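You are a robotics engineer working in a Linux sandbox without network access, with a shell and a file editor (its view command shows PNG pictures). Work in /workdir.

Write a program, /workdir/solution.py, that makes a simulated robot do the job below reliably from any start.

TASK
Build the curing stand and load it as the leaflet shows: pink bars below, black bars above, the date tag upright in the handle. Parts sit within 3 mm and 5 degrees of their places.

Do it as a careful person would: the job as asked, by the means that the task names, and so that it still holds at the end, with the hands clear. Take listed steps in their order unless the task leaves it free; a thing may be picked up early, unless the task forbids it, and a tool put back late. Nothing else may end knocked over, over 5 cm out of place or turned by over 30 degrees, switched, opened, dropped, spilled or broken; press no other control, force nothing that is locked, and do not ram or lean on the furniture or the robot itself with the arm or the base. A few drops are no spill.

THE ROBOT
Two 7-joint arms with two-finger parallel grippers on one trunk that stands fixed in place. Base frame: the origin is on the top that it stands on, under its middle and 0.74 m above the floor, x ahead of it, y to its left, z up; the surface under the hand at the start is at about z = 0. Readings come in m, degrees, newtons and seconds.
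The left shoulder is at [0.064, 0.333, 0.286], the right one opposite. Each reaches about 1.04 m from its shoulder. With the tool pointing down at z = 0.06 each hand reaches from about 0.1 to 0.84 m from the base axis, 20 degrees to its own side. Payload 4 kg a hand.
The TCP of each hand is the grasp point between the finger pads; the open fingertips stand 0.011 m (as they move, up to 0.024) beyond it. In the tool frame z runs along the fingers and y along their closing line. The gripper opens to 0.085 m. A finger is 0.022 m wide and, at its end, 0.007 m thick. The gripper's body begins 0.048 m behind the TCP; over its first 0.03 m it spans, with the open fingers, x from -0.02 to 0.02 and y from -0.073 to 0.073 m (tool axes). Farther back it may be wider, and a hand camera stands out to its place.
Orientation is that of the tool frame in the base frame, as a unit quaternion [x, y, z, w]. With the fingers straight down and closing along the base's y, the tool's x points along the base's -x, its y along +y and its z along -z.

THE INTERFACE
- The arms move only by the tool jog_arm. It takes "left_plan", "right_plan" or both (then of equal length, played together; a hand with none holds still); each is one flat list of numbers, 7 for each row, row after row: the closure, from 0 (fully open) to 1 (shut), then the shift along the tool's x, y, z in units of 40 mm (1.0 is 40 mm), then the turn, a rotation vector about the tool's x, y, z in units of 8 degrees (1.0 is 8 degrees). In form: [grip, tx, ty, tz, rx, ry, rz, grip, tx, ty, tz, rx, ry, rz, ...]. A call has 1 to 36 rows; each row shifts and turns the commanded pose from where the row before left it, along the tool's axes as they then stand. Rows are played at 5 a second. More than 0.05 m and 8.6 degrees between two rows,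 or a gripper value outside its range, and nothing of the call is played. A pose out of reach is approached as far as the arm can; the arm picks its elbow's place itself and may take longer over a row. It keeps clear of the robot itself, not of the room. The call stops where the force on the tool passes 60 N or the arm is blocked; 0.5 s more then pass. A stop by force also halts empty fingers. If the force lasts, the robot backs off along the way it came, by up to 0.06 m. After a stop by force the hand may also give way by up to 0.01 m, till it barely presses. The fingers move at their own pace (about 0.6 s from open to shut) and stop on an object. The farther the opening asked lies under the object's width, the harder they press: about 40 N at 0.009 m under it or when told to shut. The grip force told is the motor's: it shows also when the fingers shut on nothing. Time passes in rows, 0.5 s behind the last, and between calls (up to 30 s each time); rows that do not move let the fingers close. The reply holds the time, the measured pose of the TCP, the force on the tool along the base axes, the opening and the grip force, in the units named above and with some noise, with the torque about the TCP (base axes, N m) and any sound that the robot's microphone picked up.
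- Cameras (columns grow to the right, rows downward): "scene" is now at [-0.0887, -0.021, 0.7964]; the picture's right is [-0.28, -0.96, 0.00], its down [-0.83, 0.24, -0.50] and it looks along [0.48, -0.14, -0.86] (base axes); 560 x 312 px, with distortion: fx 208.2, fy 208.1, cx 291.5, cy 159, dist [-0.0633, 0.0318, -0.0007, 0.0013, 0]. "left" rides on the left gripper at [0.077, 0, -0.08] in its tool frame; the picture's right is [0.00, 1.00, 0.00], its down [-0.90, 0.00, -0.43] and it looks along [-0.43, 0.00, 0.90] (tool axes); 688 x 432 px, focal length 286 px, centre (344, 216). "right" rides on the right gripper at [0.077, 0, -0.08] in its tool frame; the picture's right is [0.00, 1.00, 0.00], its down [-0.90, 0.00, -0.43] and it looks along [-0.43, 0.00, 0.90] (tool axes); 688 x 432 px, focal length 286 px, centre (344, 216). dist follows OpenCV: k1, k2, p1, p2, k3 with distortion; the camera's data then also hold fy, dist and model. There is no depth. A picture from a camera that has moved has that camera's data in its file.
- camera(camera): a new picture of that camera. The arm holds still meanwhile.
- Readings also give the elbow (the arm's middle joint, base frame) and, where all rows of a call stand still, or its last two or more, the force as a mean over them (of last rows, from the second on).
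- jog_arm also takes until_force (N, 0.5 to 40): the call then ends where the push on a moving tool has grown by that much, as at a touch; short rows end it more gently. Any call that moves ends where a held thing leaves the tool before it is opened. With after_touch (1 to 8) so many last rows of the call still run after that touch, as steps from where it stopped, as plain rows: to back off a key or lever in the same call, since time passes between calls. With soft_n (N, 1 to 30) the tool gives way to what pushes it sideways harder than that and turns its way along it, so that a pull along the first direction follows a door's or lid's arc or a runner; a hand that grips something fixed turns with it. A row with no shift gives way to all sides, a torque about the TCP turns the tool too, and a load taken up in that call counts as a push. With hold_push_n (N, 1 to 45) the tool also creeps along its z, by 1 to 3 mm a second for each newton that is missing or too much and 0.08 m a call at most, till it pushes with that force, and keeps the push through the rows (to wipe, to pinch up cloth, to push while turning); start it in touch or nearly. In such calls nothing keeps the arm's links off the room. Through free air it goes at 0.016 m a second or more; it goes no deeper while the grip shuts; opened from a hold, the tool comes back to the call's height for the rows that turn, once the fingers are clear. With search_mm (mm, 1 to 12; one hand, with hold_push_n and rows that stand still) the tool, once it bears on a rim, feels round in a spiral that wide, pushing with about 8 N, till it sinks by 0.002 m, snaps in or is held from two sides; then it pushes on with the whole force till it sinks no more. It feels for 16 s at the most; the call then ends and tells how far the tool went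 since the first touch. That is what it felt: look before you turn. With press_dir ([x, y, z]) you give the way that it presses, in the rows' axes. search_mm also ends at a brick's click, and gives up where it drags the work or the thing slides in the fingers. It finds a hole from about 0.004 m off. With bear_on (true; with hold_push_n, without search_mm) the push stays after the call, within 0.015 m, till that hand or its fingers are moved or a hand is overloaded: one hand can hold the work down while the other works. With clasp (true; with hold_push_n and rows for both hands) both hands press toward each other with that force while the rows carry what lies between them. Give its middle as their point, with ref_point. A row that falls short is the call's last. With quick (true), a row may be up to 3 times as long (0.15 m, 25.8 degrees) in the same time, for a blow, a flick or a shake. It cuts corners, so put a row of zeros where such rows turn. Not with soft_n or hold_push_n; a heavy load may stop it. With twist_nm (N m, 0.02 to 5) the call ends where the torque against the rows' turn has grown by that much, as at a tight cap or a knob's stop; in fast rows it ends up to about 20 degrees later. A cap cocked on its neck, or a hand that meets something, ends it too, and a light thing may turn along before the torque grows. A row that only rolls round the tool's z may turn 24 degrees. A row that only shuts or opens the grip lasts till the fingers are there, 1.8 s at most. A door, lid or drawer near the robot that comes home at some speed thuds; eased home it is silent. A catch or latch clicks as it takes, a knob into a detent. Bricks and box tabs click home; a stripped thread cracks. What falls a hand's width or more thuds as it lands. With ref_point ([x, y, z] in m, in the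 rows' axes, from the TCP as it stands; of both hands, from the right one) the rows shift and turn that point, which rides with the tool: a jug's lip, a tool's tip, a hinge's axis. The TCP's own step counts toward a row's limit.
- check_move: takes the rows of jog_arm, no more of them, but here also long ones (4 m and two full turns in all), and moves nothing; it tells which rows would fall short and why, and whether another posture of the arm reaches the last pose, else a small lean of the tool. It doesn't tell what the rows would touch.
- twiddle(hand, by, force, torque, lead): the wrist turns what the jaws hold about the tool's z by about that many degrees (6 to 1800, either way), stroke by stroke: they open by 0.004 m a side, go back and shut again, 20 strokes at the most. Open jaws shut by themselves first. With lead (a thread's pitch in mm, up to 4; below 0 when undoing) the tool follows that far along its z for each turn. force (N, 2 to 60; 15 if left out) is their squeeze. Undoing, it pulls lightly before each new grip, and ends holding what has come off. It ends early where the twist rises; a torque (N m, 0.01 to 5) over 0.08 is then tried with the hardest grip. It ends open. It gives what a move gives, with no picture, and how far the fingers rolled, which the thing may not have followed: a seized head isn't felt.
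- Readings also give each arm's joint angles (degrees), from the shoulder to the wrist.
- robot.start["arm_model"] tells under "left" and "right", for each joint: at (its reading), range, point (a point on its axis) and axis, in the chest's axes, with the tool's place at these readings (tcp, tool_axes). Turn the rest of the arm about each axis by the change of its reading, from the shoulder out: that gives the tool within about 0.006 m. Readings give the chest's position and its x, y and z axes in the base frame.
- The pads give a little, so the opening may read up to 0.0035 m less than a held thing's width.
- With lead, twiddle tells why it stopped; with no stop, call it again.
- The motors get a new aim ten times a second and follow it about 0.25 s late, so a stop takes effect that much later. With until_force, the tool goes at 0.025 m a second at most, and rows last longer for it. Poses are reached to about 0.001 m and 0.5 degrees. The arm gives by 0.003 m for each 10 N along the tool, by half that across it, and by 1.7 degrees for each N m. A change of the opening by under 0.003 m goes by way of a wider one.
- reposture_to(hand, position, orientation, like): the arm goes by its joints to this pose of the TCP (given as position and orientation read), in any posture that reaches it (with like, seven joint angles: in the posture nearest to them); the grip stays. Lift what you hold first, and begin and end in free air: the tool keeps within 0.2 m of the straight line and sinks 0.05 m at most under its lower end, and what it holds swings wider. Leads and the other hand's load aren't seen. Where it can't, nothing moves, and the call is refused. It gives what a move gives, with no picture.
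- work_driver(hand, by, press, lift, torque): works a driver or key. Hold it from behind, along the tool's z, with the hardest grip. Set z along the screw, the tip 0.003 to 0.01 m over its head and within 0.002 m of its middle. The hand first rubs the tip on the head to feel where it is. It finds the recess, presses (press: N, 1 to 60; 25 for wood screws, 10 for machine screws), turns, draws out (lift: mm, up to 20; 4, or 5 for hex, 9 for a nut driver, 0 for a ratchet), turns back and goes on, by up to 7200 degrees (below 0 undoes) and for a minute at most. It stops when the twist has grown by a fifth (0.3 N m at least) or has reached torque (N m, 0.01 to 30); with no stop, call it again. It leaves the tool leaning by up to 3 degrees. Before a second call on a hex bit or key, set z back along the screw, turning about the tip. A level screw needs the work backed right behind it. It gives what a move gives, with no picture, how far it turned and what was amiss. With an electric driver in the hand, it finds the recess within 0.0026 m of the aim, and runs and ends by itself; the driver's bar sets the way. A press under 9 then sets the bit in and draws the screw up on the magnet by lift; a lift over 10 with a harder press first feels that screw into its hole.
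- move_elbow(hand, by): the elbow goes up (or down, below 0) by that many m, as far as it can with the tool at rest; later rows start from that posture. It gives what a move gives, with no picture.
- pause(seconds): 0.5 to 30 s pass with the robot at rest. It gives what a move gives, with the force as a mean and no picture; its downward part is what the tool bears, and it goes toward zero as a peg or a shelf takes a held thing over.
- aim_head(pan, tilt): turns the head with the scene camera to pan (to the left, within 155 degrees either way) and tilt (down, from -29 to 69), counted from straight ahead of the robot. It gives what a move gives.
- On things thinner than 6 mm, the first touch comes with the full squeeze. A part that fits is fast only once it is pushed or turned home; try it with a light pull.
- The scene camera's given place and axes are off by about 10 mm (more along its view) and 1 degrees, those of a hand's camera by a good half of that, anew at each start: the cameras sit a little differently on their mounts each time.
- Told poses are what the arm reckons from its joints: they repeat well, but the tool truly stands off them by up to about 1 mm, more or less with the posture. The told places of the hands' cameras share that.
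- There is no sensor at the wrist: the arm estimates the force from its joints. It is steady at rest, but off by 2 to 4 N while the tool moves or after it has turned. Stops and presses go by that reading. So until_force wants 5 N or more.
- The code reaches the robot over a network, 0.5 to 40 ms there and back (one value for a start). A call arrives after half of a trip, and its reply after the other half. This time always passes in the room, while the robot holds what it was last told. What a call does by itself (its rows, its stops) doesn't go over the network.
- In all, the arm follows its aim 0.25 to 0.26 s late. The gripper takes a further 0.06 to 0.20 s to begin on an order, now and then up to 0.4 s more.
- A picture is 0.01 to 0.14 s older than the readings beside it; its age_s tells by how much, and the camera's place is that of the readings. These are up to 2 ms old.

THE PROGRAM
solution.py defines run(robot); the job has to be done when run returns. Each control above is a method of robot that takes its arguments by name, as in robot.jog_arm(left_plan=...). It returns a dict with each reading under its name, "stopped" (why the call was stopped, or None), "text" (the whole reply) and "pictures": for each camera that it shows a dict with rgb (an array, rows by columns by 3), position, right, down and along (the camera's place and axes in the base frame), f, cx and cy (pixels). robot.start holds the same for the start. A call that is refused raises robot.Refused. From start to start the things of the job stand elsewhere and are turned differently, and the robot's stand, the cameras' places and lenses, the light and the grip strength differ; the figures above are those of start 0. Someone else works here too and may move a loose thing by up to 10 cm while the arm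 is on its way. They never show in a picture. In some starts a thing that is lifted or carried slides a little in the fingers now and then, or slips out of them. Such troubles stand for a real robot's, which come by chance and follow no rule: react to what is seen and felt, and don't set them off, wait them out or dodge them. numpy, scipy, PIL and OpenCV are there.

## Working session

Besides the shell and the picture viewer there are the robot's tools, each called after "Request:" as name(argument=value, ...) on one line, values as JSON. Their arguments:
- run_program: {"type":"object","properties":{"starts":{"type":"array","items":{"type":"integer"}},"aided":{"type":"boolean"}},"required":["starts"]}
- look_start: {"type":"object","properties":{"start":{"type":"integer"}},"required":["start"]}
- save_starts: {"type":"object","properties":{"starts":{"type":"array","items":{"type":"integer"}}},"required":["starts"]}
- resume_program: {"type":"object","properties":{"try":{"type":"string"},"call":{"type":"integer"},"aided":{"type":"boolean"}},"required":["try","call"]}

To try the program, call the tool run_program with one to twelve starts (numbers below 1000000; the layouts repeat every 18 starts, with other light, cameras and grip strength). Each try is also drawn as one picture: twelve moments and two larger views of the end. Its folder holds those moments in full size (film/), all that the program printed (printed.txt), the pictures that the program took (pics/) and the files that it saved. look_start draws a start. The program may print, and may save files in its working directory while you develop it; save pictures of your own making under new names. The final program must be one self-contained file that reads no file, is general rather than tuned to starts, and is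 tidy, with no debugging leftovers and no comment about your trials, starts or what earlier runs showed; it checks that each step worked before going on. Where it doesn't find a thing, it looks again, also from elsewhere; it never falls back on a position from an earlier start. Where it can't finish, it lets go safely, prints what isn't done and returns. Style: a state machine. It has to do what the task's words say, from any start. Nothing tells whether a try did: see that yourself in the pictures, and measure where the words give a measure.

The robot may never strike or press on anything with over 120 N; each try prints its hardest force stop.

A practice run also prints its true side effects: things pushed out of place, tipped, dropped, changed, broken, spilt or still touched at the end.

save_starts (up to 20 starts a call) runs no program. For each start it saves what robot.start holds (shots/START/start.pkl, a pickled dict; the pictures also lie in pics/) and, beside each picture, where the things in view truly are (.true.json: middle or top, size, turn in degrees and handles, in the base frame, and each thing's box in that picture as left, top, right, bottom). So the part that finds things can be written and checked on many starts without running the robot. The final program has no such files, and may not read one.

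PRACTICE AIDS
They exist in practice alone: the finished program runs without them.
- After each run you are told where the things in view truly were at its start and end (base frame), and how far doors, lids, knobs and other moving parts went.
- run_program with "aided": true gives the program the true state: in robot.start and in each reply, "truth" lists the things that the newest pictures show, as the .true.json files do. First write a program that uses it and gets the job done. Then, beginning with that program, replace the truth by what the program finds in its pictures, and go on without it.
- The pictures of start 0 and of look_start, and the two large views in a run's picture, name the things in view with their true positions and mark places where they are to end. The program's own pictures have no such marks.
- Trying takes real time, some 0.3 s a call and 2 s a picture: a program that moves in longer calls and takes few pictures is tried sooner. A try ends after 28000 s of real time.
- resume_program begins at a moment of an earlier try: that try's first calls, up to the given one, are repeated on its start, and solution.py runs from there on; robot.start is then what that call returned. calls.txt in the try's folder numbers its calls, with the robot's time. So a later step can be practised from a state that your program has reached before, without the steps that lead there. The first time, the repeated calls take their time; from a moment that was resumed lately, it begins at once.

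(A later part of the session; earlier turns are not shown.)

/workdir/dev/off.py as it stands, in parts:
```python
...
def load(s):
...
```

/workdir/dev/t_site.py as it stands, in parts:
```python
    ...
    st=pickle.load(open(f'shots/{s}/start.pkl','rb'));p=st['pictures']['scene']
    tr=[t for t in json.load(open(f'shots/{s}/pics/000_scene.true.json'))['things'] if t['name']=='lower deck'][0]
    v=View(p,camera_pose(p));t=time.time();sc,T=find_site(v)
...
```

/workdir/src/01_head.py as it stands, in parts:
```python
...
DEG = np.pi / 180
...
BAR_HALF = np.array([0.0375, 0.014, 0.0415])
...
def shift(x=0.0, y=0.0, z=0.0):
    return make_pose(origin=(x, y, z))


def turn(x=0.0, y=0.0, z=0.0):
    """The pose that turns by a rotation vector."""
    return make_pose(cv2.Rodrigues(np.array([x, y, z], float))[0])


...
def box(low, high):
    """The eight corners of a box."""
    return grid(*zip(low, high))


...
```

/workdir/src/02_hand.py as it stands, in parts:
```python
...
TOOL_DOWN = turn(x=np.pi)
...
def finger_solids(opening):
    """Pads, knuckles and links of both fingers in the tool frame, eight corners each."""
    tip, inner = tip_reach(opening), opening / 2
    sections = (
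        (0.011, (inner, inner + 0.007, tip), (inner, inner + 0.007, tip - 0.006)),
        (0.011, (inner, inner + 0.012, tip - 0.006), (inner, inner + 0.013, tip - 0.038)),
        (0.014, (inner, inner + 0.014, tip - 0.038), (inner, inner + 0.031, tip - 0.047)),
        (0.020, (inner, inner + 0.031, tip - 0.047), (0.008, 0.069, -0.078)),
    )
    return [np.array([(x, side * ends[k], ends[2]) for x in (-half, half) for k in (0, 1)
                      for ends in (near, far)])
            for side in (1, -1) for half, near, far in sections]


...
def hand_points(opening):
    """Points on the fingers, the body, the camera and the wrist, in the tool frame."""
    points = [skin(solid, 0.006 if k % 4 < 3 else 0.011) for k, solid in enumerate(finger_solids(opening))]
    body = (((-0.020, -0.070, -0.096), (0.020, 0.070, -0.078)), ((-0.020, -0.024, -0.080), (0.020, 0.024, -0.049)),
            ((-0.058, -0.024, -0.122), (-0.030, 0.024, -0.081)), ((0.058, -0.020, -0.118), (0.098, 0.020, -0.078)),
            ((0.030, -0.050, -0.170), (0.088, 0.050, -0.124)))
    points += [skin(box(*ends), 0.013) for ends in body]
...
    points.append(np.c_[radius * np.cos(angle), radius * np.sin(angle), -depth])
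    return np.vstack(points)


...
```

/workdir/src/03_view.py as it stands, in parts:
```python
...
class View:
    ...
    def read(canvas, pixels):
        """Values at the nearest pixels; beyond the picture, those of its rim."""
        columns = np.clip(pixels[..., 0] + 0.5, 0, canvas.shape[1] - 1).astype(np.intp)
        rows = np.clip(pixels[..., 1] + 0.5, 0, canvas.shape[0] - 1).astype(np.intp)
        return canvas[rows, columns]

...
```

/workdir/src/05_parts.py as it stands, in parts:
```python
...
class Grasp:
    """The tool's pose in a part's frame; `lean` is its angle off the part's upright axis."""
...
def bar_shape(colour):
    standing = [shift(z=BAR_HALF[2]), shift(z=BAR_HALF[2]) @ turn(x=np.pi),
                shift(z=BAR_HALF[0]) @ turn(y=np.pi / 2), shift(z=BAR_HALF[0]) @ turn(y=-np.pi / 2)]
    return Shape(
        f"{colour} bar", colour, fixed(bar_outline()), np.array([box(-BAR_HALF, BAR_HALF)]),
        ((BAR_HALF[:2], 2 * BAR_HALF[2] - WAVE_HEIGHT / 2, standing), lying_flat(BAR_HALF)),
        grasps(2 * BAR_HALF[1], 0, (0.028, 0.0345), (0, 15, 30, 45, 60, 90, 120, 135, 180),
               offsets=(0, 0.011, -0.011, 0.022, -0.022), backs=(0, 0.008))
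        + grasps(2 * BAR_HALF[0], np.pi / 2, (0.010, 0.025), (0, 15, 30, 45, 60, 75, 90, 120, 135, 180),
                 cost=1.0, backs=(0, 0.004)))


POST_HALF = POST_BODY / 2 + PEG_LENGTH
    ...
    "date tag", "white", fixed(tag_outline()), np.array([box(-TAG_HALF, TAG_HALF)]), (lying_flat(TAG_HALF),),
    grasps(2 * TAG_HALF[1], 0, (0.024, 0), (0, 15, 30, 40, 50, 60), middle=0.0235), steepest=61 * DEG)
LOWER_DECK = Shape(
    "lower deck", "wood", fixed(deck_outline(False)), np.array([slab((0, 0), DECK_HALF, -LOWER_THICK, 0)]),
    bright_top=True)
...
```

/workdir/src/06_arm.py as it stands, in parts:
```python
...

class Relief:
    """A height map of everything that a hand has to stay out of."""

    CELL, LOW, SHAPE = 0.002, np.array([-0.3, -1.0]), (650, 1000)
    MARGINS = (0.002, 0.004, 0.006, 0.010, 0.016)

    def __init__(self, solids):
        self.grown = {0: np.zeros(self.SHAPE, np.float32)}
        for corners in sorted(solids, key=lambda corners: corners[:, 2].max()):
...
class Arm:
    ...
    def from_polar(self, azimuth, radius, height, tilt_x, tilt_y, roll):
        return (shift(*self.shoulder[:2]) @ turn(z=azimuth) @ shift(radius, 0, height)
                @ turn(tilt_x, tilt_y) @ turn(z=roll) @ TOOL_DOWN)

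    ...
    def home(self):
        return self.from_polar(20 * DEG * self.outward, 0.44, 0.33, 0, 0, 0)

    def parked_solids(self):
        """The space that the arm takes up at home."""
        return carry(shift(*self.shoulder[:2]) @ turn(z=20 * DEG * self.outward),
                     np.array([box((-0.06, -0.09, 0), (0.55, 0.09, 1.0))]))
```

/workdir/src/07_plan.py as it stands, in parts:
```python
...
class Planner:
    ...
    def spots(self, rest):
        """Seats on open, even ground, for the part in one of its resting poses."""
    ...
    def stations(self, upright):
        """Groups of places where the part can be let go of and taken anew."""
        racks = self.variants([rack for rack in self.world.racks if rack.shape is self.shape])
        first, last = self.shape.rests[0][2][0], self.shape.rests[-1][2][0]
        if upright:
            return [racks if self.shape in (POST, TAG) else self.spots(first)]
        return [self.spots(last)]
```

View /workdir/pics/m.png

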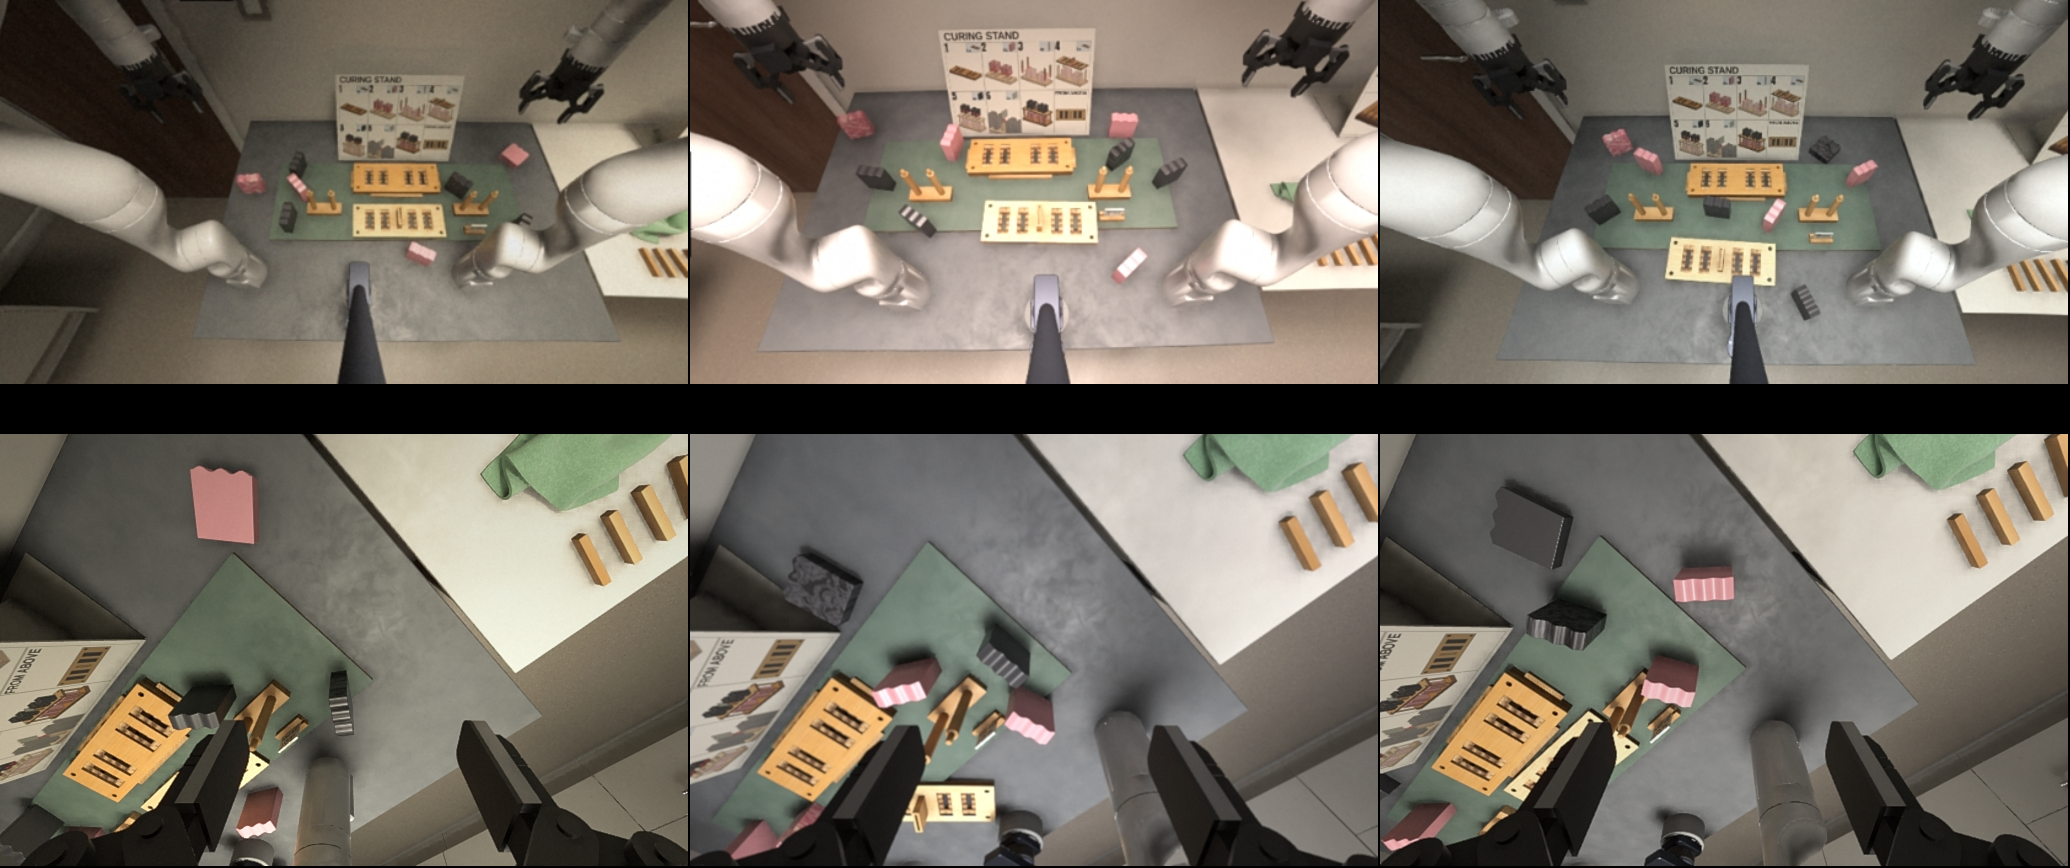

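```bash
cd /workdir && python3 - <<'EOF'
import json
for s in range(18):
    T=json.load(open(f'shots/{s}/pics/000_scene.true.json'))['things']
    d=[t for t in T if t['name']=='lower deck'][0]['centre']
    print(s,[(round(1000*(t['centre'][0]-d[0])),round(1000*(t['centre'][1]-d[1])),t['yaw'],t['size']) for t in T if t['name'] in('leaflet',)],end=';')
s=open('/workdir/src/02_hand.py').read()
s=s.replace('''        (0.020, (inner, inner + 0.031, tip - 0.047), (0.008, 0.069, -0.078)),
''','''        (0.014, (inner, inner + 0.031, tip - 0.047), (0.008, 0.069, -0.078)),
        (0.020, (inner, inner + 0.014, tip - 0.043), (0.007, 0.022, -0.082)),
''')
s=s.replace("0.006 if k % 4 < 3 else 0.011","0.006 if k % 5 < 3 else 0.011")
open('/workdir/src/02_hand.py','w').write(s)
s=open('/workdir/src/05_parts.py').read()
s=s.replace("middle=0.0235), steepest","middle=0.0235, backs=(0, 0.004, 0.008)),\n    steepest")
s=s.replace("offsets=(0, 0.011, -0.011, 0.022, -0.022), backs=(0, 0.008))","offsets=np.arange(-4, 5) * 0.006, backs=(0, 0.008))")
s=s.replace('''                 cost=1.0, backs=(0, 0.004)))''','''                 cost=1.0, backs=(0, 0.004))
        + [Grasp(turn(z=side * np.pi / 2) @ turn(y=np.pi / 2) @ shift(0, 0, 0.006) @ turn(z=spin) @ TOOL_DOWN,
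                 2 * BAR_HALF[2], np.pi / 2, 6.0) for side in (1, -1) for spin in (np.pi / 2, -np.pi / 2)])''')
open('/workdir/src/05_parts.py','w').write(s)
s=open('/workdir/src/06_arm.py').read()
s=s.replace("self.from_polar(20 * DEG * self.outward, 0.44, 0.33, 0, 0, 0)","self.from_polar(PARKING * self.outward, 0.42, 0.33, 0, 0, 0)")
s=s.replace("turn(z=20 * DEG * self.outward)","turn(z=PARKING * self.outward)")
s=s.replace("np.array([box((-0.06, -0.09, 0), (0.55, 0.09, 1.0))])","np.array([box((-0.06, -0.06, 0), (0.4, 0.06, 1.0)), box((0.33, -0.09, 0), (0.53, 0.09, 1.0))])")
s=s.replace("class Relief:","PARKING = 60 * DEG\n\n\nclass Relief:")
open('/workdir/src/06_arm.py','w').write(s)
s=open('/workdir/src/07_plan.py').read()
s=s.replace("return [self.spots(last)]","return [self.spots(last), self.spots(last @ turn(z=np.pi))]")
open('/workdir/src/07_plan.py','w').write(s)
EOF
echo; (timeout 570 python3 dev/t_plan.py 0 1 2 3 4 5 6 7 8 > /tmp/a.txt 2>&1 & timeout 570 python3 dev/t_plan.py 9 10 11 12 13 14 15 16 17 > /tmp/b.txt 2>&1; wait); cat /tmp/a.txt /tmp/b.txt | sed 's/po[LR][0-9./]* //g'
```

```text
0 [(190, 0, -90.0, [0.42, 0.193, 0.265])];1 [(190, 0, -90.0, [0.42, 0.193, 0.265])];2 [(190, 0, -90.0, [0.42, 0.193, 0.265])];3 [];4 [(190, 0, -90.0, [0.42, 0.193, 0.265])];5 [(192, 0, -90.0, [0.42, 0.193, 0.265])];6 [(190, 0, -90.0, [0.42, 0.193, 0.265])];7 [(190, 0, -90.0, [0.42, 0.193, 0.265])];8 [(190, 0, -90.0, [0.42, 0.193, 0.265])];9 [(190, 0, -90.0, [0.42, 0.193, 0.265])];10 [(190, 0, -90.0, [0.42, 0.193, 0.265])];11 [];12 [(190, 0, -90.0, [0.42, 0.193, 0.265])];13 [(191, 19, -91.0, [0.42, 0.193, 0.265])];14 [(190, 0, -90.0, [0.42, 0.193, 0.265])];15 [(190, 0, -90.0, [0.42, 0.193, 0.265])];16 [(190, 0, -90.0, [0.42, 0.193, 0.265])];17 [(190, 2, -90.0, [0.42, 0.193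, 0.265])];
0 0 12s piR0.0 piL0.2 piL1.1/15 piR2.2/75w** piR2.2/60w* piL0.6 upL0.0 blR0.0 blR0.0 blR0.4 blR1.1/15 daR2.1/30
0 1 12s piR0.0 piL0.2 piL1.1/15 piR2.2/90w** piR2.3/60w* piR0.6 upL0.0 blR0.0 blR0.0 blR0.4 blR1.1/15 daR2.1/30
1 0 14s piR0.0 piL0.0 piL0.3 piR2.2/90w** piR5.2/30w upR0.0 blL0.1 blL0.4/15 blL0.7/15 blL2.4/90w** blL2.2/60w* blR0.2 daL0.0
1 1 12s piR0.0 piL0.0 piL0.3 piL2.9/60w* piL0.2 upR0.0 blL0.1 blL0.4/15 blL0.7/15 blL2.8/60w* blR0.2 daL0.0
2 0 11s piL0.0 piR0.1 piL0.5 piL2.2/45w* piR0.3 upR0.0 blL0.0 blR0.1 blL0.6/15 blL1.2/15 daL0.0
2 1 11s piL0.0 piR0.1 piL0.5 piL2.6/60w* piR0.2 upR0.0 blL0.0 blR0.1 blL0.6/15 blL1.2/15 daL0.0
3 0 11s piL0.0 piL0.0 piL0.2 piL1.4w upR0.0 blL0.1 blR0.3 blL1.0/15 FAIL black bar
3 1 10s piL0.0 piL0.0 piL0.2 piL1.4w upR0.0 blL0.1 blR0.3 blL1.0/15 FAIL black bar
4 0 11s piR0.0 piL0.1 piR0.7 piL1.4/15w upR0.0 blL0.0 blR0.1 blL0.3 blR0.7/15 daL0.0
5 0 12s piR0.0 piL0.1 piL4.9/30w piR2.3/45w* piL0.7 upR0.1 blL0.0 blL0.0 blR0.6 blR1.2/15 daL0.0
5 1 12s piR0.0 piL0.1 piL4.9/30w piL3.1/45w* piL0.7 upR0.1 blL0.0 blL0.0 blR0.6 blR1.2/15 daL0.0
6 0 12s piR0.0 piR0.0 piR1.0 piR1.1 upL0.1 blL0.0 blR0.0 blR1.9/30w blR2.2/120w** blR2.8/60w* blL0.6 daR2.4/50
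6 1 12s piR0.0 piR0.0 piR1.0 piR1.1 upL0.1 blL0.0 blR0.0 blR1.9/30w blR2.2/45w* blR0.6 daR2.4/50
7 0 13s piR0.0 piL0.0 piR0.6 piR1.1 upR0.0 blR0.0 blL0.0 blR1.1/15 blL2.2/120w** blR3.4/75w* blL0.6 daL0.0
7 1 12s piR0.0 piL0.0 piR0.6 piR1.1 upR0.0 blR0.0 blL0.0 blR1.1/15 blL2.2/60w* blL0.6 daL0.0
8 0 11s piL0.0 piR0.3 piR0.6/15 piL1.4/15w upL0.1 blR0.0 blR0.0 blR0.3 blL0.3 daL0.0
9 0 13s piR0.0 piR0.0 piR0.2 piR2.2/75w** piR4.8/45w* piL0.2 upL0.0 blR0.0 blL0.0 blL0.5 blR5.9/30w daL0.0
9 1 12s piR0.0 piR0.0 piR0.2 piR2.4/60w* piR0.2 upL0.0 blR0.0 blL0.0 blL0.5 blR5.9/30w daL0.0
10 0 13s piL0.0 piL0.0 piL0.6 piR0.7 upR0.1 blL0.3 blR0.9/30 blR1.0w blR2.2/90w** blR2.3/60w* blR0.6 daL0.0
10 1 13s piL0.0 piL0.0 piL0.6 piR0.7 upR0.1 blL0.3 blR0.9/30 blR1.0w blR2.2/75w** blR6.6/60w* blL0.7 daL0.0
11 0 13s piL0.0 piL0.0 piR0.7/15 piR2.5w upR0.0 blL0.4/15 blR0.5/15 blR2.3/45w* blL0.2 blL2.2/120w** blL3.0/60w* blR0.2 daL0.0
11 1 13s piL0.0 piL0.0 piR0.7/15 piR2.5w upR0.0 blL0.4/15 blR0.5/15 blL2.2/45w* blL0.2 blL2.2/60w* blL0.2 daL0.0
12 0 11s piR0.0 piR0.0 piR0.2 piR0.8 upL0.1 blR0.0 blL0.1 blR0.3 blL0.3 daL0.0
13 0 12s piL0.0 piL0.0 piL0.6 piR0.7 upR0.1 blL0.0 blR0.5/15 blL1.2/15 blR2.2/90w** blR2.3/60w* blR0.6 daL0.0
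13 1 13s piL0.0 piL0.0 piL0.6 piR0.7 upR0.1 blL0.0 blR0.5/15 blL1.2/15 blR2.2/90w** blR2.3/60w* blR0.6 daL0.0
14 0 11s piL0.0 piR0.0 piL0.6 piL1.1 upR0.0 blR0.0 blL0.0 blL0.7 blR1.0/15 daL0.0
15 0 11s piL0.0 piR0.0 piL0.2 piL0.7/15 upR0.1 blL0.0 blL0.1 blR0.3 blR0.9 daL0.0
16 0 15s piL0.0 piR0.1 piL1.4 piL1.6/15 upR0.0 blR0.0 blL0.1 blL2.2/90w** blL2.2/60w* blL0.6 blR4.1/75w* blL0.6 daL0.0
16 1 16s piL0.0 piR0.1 piL1.4 piL1.6/15 upR0.0 blR0.0 blL0.1 blL2.2/90w** blL2.2/60w* blL0.6 blR2.2/90w** blR2.2/60w* blL0.6 daL0.0
17 0 13s piL0.0 piL0.2 piL0.8/15 piL0.8/15 upR0.0 blL0.0 blR0.0 blL0.8 blL2.2/90w** blL2.2/60w* blL0.2 daL0.0
17 1 11s piL0.0 piL0.2 piL0.8/15 piL0.8/15 upR0.0 blL0.0 blR0.0 blL0.8 blL2.6/60w* blL0.2 daL0.0
```

```bash
cd /workdir && ls -la . src dev runs 2>/dev/null | head -100 && cat dev/build.sh && cat src/01_head.py src/02_hand.py
```

```text
.:
total 100
drwxr-xr-x  9 agent agent  4096 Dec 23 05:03 .
drwxr-xr-x 22 root  root   4096 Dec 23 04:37 ..
drwxr-xr-x  2 agent agent  4096 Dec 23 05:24 __pycache__
drwxr-xr-x  2 agent agent  4096 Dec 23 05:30 dev
drwxr-xr-x  2 agent agent  4096 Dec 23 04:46 pics
drwxr-xr-x 19 agent agent  4096 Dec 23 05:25 runs
drwxr-xr-x 20 agent agent  4096 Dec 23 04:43 shots
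-rw-r--r--  1 agent agent 59772 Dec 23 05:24 solution.py
drwxr-xr-x  2 agent agent  4096 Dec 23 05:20 src
drwxr-xr-x  3 agent agent  4096 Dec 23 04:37 start0

dev:
total 104
drwxr-xr-x 2 agent agent 4096 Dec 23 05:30 .
drwxr-xr-x 9 agent agent 4096 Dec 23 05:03 ..
-rw-r--r-- 1 agent agent 2067 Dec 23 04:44 base.py
-rwxr-xr-x 1 agent agent  138 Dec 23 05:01 build.sh
-rw-r--r-- 1 agent agent 2034 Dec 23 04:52 cal0.py
-rw-r--r-- 1 agent agent  228 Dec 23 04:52 cal7_cam.pkl
-rw-r--r-- 1 agent agent  228 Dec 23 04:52 cal7_tool.pkl
-rw-r--r-- 1 agent agent  596 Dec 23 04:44 e1.py
-rw-r--r-- 1 agent agent 1732 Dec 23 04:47 e2.py
-rw-r--r-- 1 agent agent 2108 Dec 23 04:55 e3.py
-rw-r--r-- 1 agent agent 1626 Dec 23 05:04 e4.py
-rw-r--r-- 1 agent agent 1740 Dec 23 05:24 e5.py
-rw-r--r-- 1 agent agent  480 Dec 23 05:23 e6.py
-rw-r--r-- 1 agent agent  599 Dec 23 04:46 mont.py
-rw-r--r-- 1 agent agent 3453 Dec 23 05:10 mounts.pkl
-rw-r--r-- 1 agent agent 2152 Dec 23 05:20 off.py
-rw-r--r-- 1 agent agent 2089 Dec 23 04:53 rect0.py
-rw-r--r-- 1 agent agent  627 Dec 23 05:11 t_cal.py
-rw-r--r-- 1 agent agent  760 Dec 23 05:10 t_crop.py
-rw-r--r-- 1 agent agent 1154 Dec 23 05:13 t_det.py
-rw-r--r-- 1 agent agent 1203 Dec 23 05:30 t_diag.py
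-rw-r--r-- 1 agent agent 1389 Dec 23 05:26 t_hand.py
-rw-r--r-- 1 agent agent 1213 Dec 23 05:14 t_map.py
-rw-r--r-- 1 agent agent 1657 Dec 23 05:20 t_plan.py
-rw-r--r-- 1 agent agent  759 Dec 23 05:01 t_site.py
-rw-r--r-- 1 agent agent 2944 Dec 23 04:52 vis0.py

runs:
total 76
drwxr-xr-x 19 agent agent 4096 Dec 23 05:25 .
drwxr-xr-x  9 agent agent 4096 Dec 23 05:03 ..
drwxr-xr-x  3 agent agent 4096 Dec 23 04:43 002_start1
drwxr-xr-x  4 agent agent 4096 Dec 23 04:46 003_start0
drwxr-xr-x  4 agent agent 4096 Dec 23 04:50 004_start7
drwxr-xr-x  4 agent agent 4096 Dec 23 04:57 005_start7
drwxr-xr-x  4 agent agent 4096 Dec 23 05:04 006_start0
drwxr-xr-x  4 agent agent 4096 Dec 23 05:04 006_start12
drwxr-xr-x  4 agent agent 4096 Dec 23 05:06 007_start10
drwxr-xr-x  4 agent agent 4096 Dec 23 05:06 007_start11
drwxr-xr-x  4 agent agent 4096 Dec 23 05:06 007_start15
drwxr-xr-x  4 agent agent 4096 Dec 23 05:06 007_start16
drwxr-xr-x  4 agent agent 4096 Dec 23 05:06 007_start2
drwxr-xr-x  4 agent agent 4096 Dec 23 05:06 007_start3
drwxr-xr-x  4 agent agent 4096 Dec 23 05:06 007_start7
drwxr-xr-x  4 agent agent 4096 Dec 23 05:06 007_start8
drwxr-xr-x  4 agent agent 4096 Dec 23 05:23 008_start7
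drwxr-xr-x  3 agent agent 4096 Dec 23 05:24 009_start7
drwxr-xr-x  4 agent agent 4096 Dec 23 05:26 010_start7

src:
total 80
drwxr-xr-x 2 agent agent  4096 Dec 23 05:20 .
drwxr-xr-x 9 agent agent  4096 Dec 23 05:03 ..
-rw-r--r-- 1 agent agent  4778 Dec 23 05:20 01_head.py
-rw-r--r-- 1 agent agent  2357 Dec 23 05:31 02_hand.py
-rw-r--r-- 1 agent agent  8129 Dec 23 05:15 03_view.py
-rw-r--r-- 1 agent agent  9267 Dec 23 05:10 04_fit.py
-rw-r--r-- 1 agent agent 16929 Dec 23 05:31 05_parts.py
-rw-r--r-- 1 agent agent 10408 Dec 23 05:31 06_arm.py
-rw-r--r-- 1 agent agent  6606 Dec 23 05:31 07_plan.py
#!/bin/bash
cd /workdir
cat src/*.py > solution.py
for f in "$@"; do cat dev/$f.py >> solution.py; done
python3 -m py_compile solution.py
"""Build the soap curing stand and load it in the order of the leaflet.

Pink bars go into the lower deck, then the four posts, the upper deck, the black bars and
last the date tag.  Parts are found and measured by fitting their edges to the pictures.
Lengths are in metres, angles in radians, poses are 4 x 4 matrices in the base frame.
"""
from collections import Counter
from dataclasses import dataclass, field
from enum import Enum, auto
from functools import cached_property, lru_cache
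from itertools import product

import cv2
import numpy as np
from numpy.linalg import inv, norm
from scipy.optimize import least_squares
from scipy.spatial.transform import Rotation

DEG = np.pi / 180
UP = np.array([0.0, 0.0, 1.0])

# The kit.  A deck's frame lies in the middle of its top face, with x across and y along it.
DECK_HALF = (0.058, 0.150)
LOWER_TOP, LOWER_THICK, UPPER_THICK = 0.033, 0.024, 0.012
POCKET_HALF, POCKET_DEPTH = (0.039, 0.0152), 0.008
POCKETS = (-0.095, -0.045, 0.045, 0.095)
HOLE_RADIUS = 0.005
HOLES = tuple(product((0.043, -0.043), (0.135, -0.135)))
HANDLE_HALF, HANDLE_TOP = (0.030, 0.007), 0.040
SLOT_HALF, SLOT_DEPTH = (0.0262, 0.0028), 0.016
BAR_HALF = np.array([0.0375, 0.014, 0.0415])
WAVE_LENGTH, WAVE_HEIGHT = 0.025, 0.0047
POST_RADIUS, POST_BODY, PEG_RADIUS, PEG_LENGTH = 0.009, 0.100, 0.0045, 0.016
TAG_HALF = np.array([0.025, 0.002, 0.0225])

# The board and what is around it, in the site frame: on the table, under the lower deck.
BOARD_MIDDLE, BOARD_HALF, BOARD_TOP = (-0.075, 0.0), (0.150, 0.425), 0.009
POST_RACKS, POST_RACK_HALF, RACK_TOP = ((-0.120, 0.2475), (-0.120, -0.2475)), (0.020, 0.055), 0.027
POST_PITCH = 0.065
TAG_RACK, TAG_RACK_HALF, TAG_RACK_FLOOR = (-0.192, -0.247), (0.012, 0.031), 0.013
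TAG_RACK_TOP, CRADLE_TOP = 0.027, 0.021
TABLE_X, TABLE_Y = (-0.48, 0.29), (-0.60, 0.60)
LEAFLET_X, LEAFLET_HALF_WIDTH, LEAFLET_TOP = (0.092, 0.225), 0.21, 0.265
ROBOT_COLUMNS = (((0.0, 0.0), (0.05, 0.05), 0, 0.14), ((-0.08, 0.0), (0.06, 0.06), 0, 1.0),
                 ((0.06, 0.33), (0.05, 0.05), 0, 0.36), ((0.06, -0.33), (0.05, 0.05), 0, 0.36))


class Setback(Exception):
    """A step did not work out; the state machine looks again and retries."""


# ------------------------------------------------------------------------------- geometry

def make_pose(axes=np.eye(3), origin=(0, 0, 0)):
    pose = np.eye(4)
    pose[:3, :3], pose[:3, 3] = axes, origin
    return pose


def shift(x=0.0, y=0.0, z=0.0):
    return make_pose(origin=(x, y, z))


def turn(x=0.0, y=0.0, z=0.0):
    """The pose that turns by a rotation vector."""
    return make_pose(cv2.Rodrigues(np.array([x, y, z], float))[0])


def nudge(pose, step, axes=np.eye(3)):
    """Shift and turn a pose about its own origin; the six numbers count along `axes`."""
    return make_pose(turn(*(axes @ step[3:]))[:3, :3] @ pose[:3, :3], pose[:3, 3] + axes @ step[:3])


def step_between(start, end):
    """The shift and rotation vector, along the base axes, that lead from one pose to another."""
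    rotation = Rotation.from_matrix(end[:3, :3] @ start[:3, :3].T).as_rotvec()
    return np.r_[end[:3, 3] - start[:3, 3], rotation]


def gap(first, second):
    """Distance and angle between two poses."""
    step = step_between(first, second)
    return norm(step[:3]), norm(step[3:])


def place(pose, points):
    """Points carried by a pose, or by each of a stack of poses."""
    return points @ np.swapaxes(pose[..., :3, :3], -1, -2) + pose[..., None, :3, 3]


def unit(vectors):
    return vectors / np.maximum(norm(vectors, axis=-1, keepdims=True), 1e-12)


def wrap(angle):
    return (angle + np.pi) % (2 * np.pi) - np.pi


def heading(pose):
    """The direction of a pose's x axis, seen from above."""
    return np.arctan2(pose[1, 0], pose[0, 0])


def grid(*axes):
    return np.stack(np.meshgrid(*axes, indexing="ij"), -1).reshape(-1, len(axes))


def span(low, high, step):
    return np.linspace(low, high, int(np.ceil((high - low) / step - 1e-9)) + 1)


def box(low, high):
    """The eight corners of a box."""
    return grid(*zip(low, high))


def slab(middle, half, bottom, top):
    return box((middle[0] - half[0], middle[1] - half[1], bottom),
               (middle[0] + half[0], middle[1] + half[1], top))


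def skin(corners, step):
    """Points all over the faces of a solid with eight corners, ordered as `box` gives them."""
    cube = corners.reshape(2, 2, 2, 3)
    counts = [int(np.ceil(norm(np.diff(cube, axis=k), axis=-1).max() / step)) + 1 for k in range(3)]
    shares = grid(*[np.linspace(0, 1, count) for count in counts])
    shares = shares[((shares == 0) | (shares == 1)).any(1)]
    weights = np.stack([1 - shares, shares], -1)
    return np.einsum("ni,nj,nk,ijkd->nd", weights[:, 0], weights[:, 1], weights[:, 2], cube)


# ------------------------------------------------------------------------------- the hand

FULL_OPENING = 0.085
TOOL_DOWN = turn(x=np.pi)
CAMERA_TILT = 25.5 * DEG
CAMERA_MOUNT = shift(0.077, 0, -0.08) @ turn(y=-CAMERA_TILT) @ turn(z=np.pi / 2)


def tip_reach(opening):
    """How far the fingertips stand beyond the TCP; they swing forward as they close."""
    return np.sqrt(0.0575 ** 2 - (opening / 2 - 0.0057) ** 2) - 0.033


def finger_solids(opening):
    """Pads, knuckles and links of both fingers in the tool frame, eight corners each."""
    tip, inner = tip_reach(opening), opening / 2
    sections = (
        (0.011, (inner, inner + 0.007, tip), (inner, inner + 0.007, tip - 0.006)),
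        (0.011, (inner, inner + 0.012, tip - 0.006), (inner, inner + 0.013, tip - 0.038)),
        (0.014, (inner, inner + 0.014, tip - 0.038), (inner, inner + 0.031, tip - 0.047)),
        (0.014, (inner, inner + 0.031, tip - 0.047), (0.008, 0.069, -0.078)),
        (0.020, (inner, inner + 0.014, tip - 0.043), (0.007, 0.022, -0.082)),
    )
    return [np.array([(x, side * ends[k], ends[2]) for x in (-half, half) for k in (0, 1)
                      for ends in (near, far)])
            for side in (1, -1) for half, near, far in sections]


@lru_cache(maxsize=None)
def hand_points(opening):
    """Points on the fingers, the body, the camera and the wrist, in the tool frame."""
    points = [skin(solid, 0.006 if k % 5 < 3 else 0.011) for k, solid in enumerate(finger_solids(opening))]
    body = (((-0.020, -0.070, -0.096), (0.020, 0.070, -0.078)), ((-0.020, -0.024, -0.080), (0.020, 0.024, -0.049)),
            ((-0.058, -0.024, -0.122), (-0.030, 0.024, -0.081)), ((0.058, -0.020, -0.118), (0.098, 0.020, -0.078)),
            ((0.030, -0.050, -0.170), (0.088, 0.050, -0.124)))
    points += [skin(box(*ends), 0.013) for ends in body]
    angle, depth = grid(span(0, 2 * np.pi, 0.3), span(0.095, 0.35, 0.015)).T
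    radius = np.interp(depth, (0.13, 0.16, 0.25, 0.28), (0.04, 0.047, 0.047, 0.07))
    points.append(np.c_[radius * np.cos(angle), radius * np.sin(angle), -depth])
    return np.vstack(points)


def hand_in_place(tools, opening):
    """The hand's points for tool poses; all but the pads are lowered a little, for safety."""
    points = hand_points(opening)
    return place(tools, points) - 0.004 * (points[:, 2:] < -0.02) * UP
```

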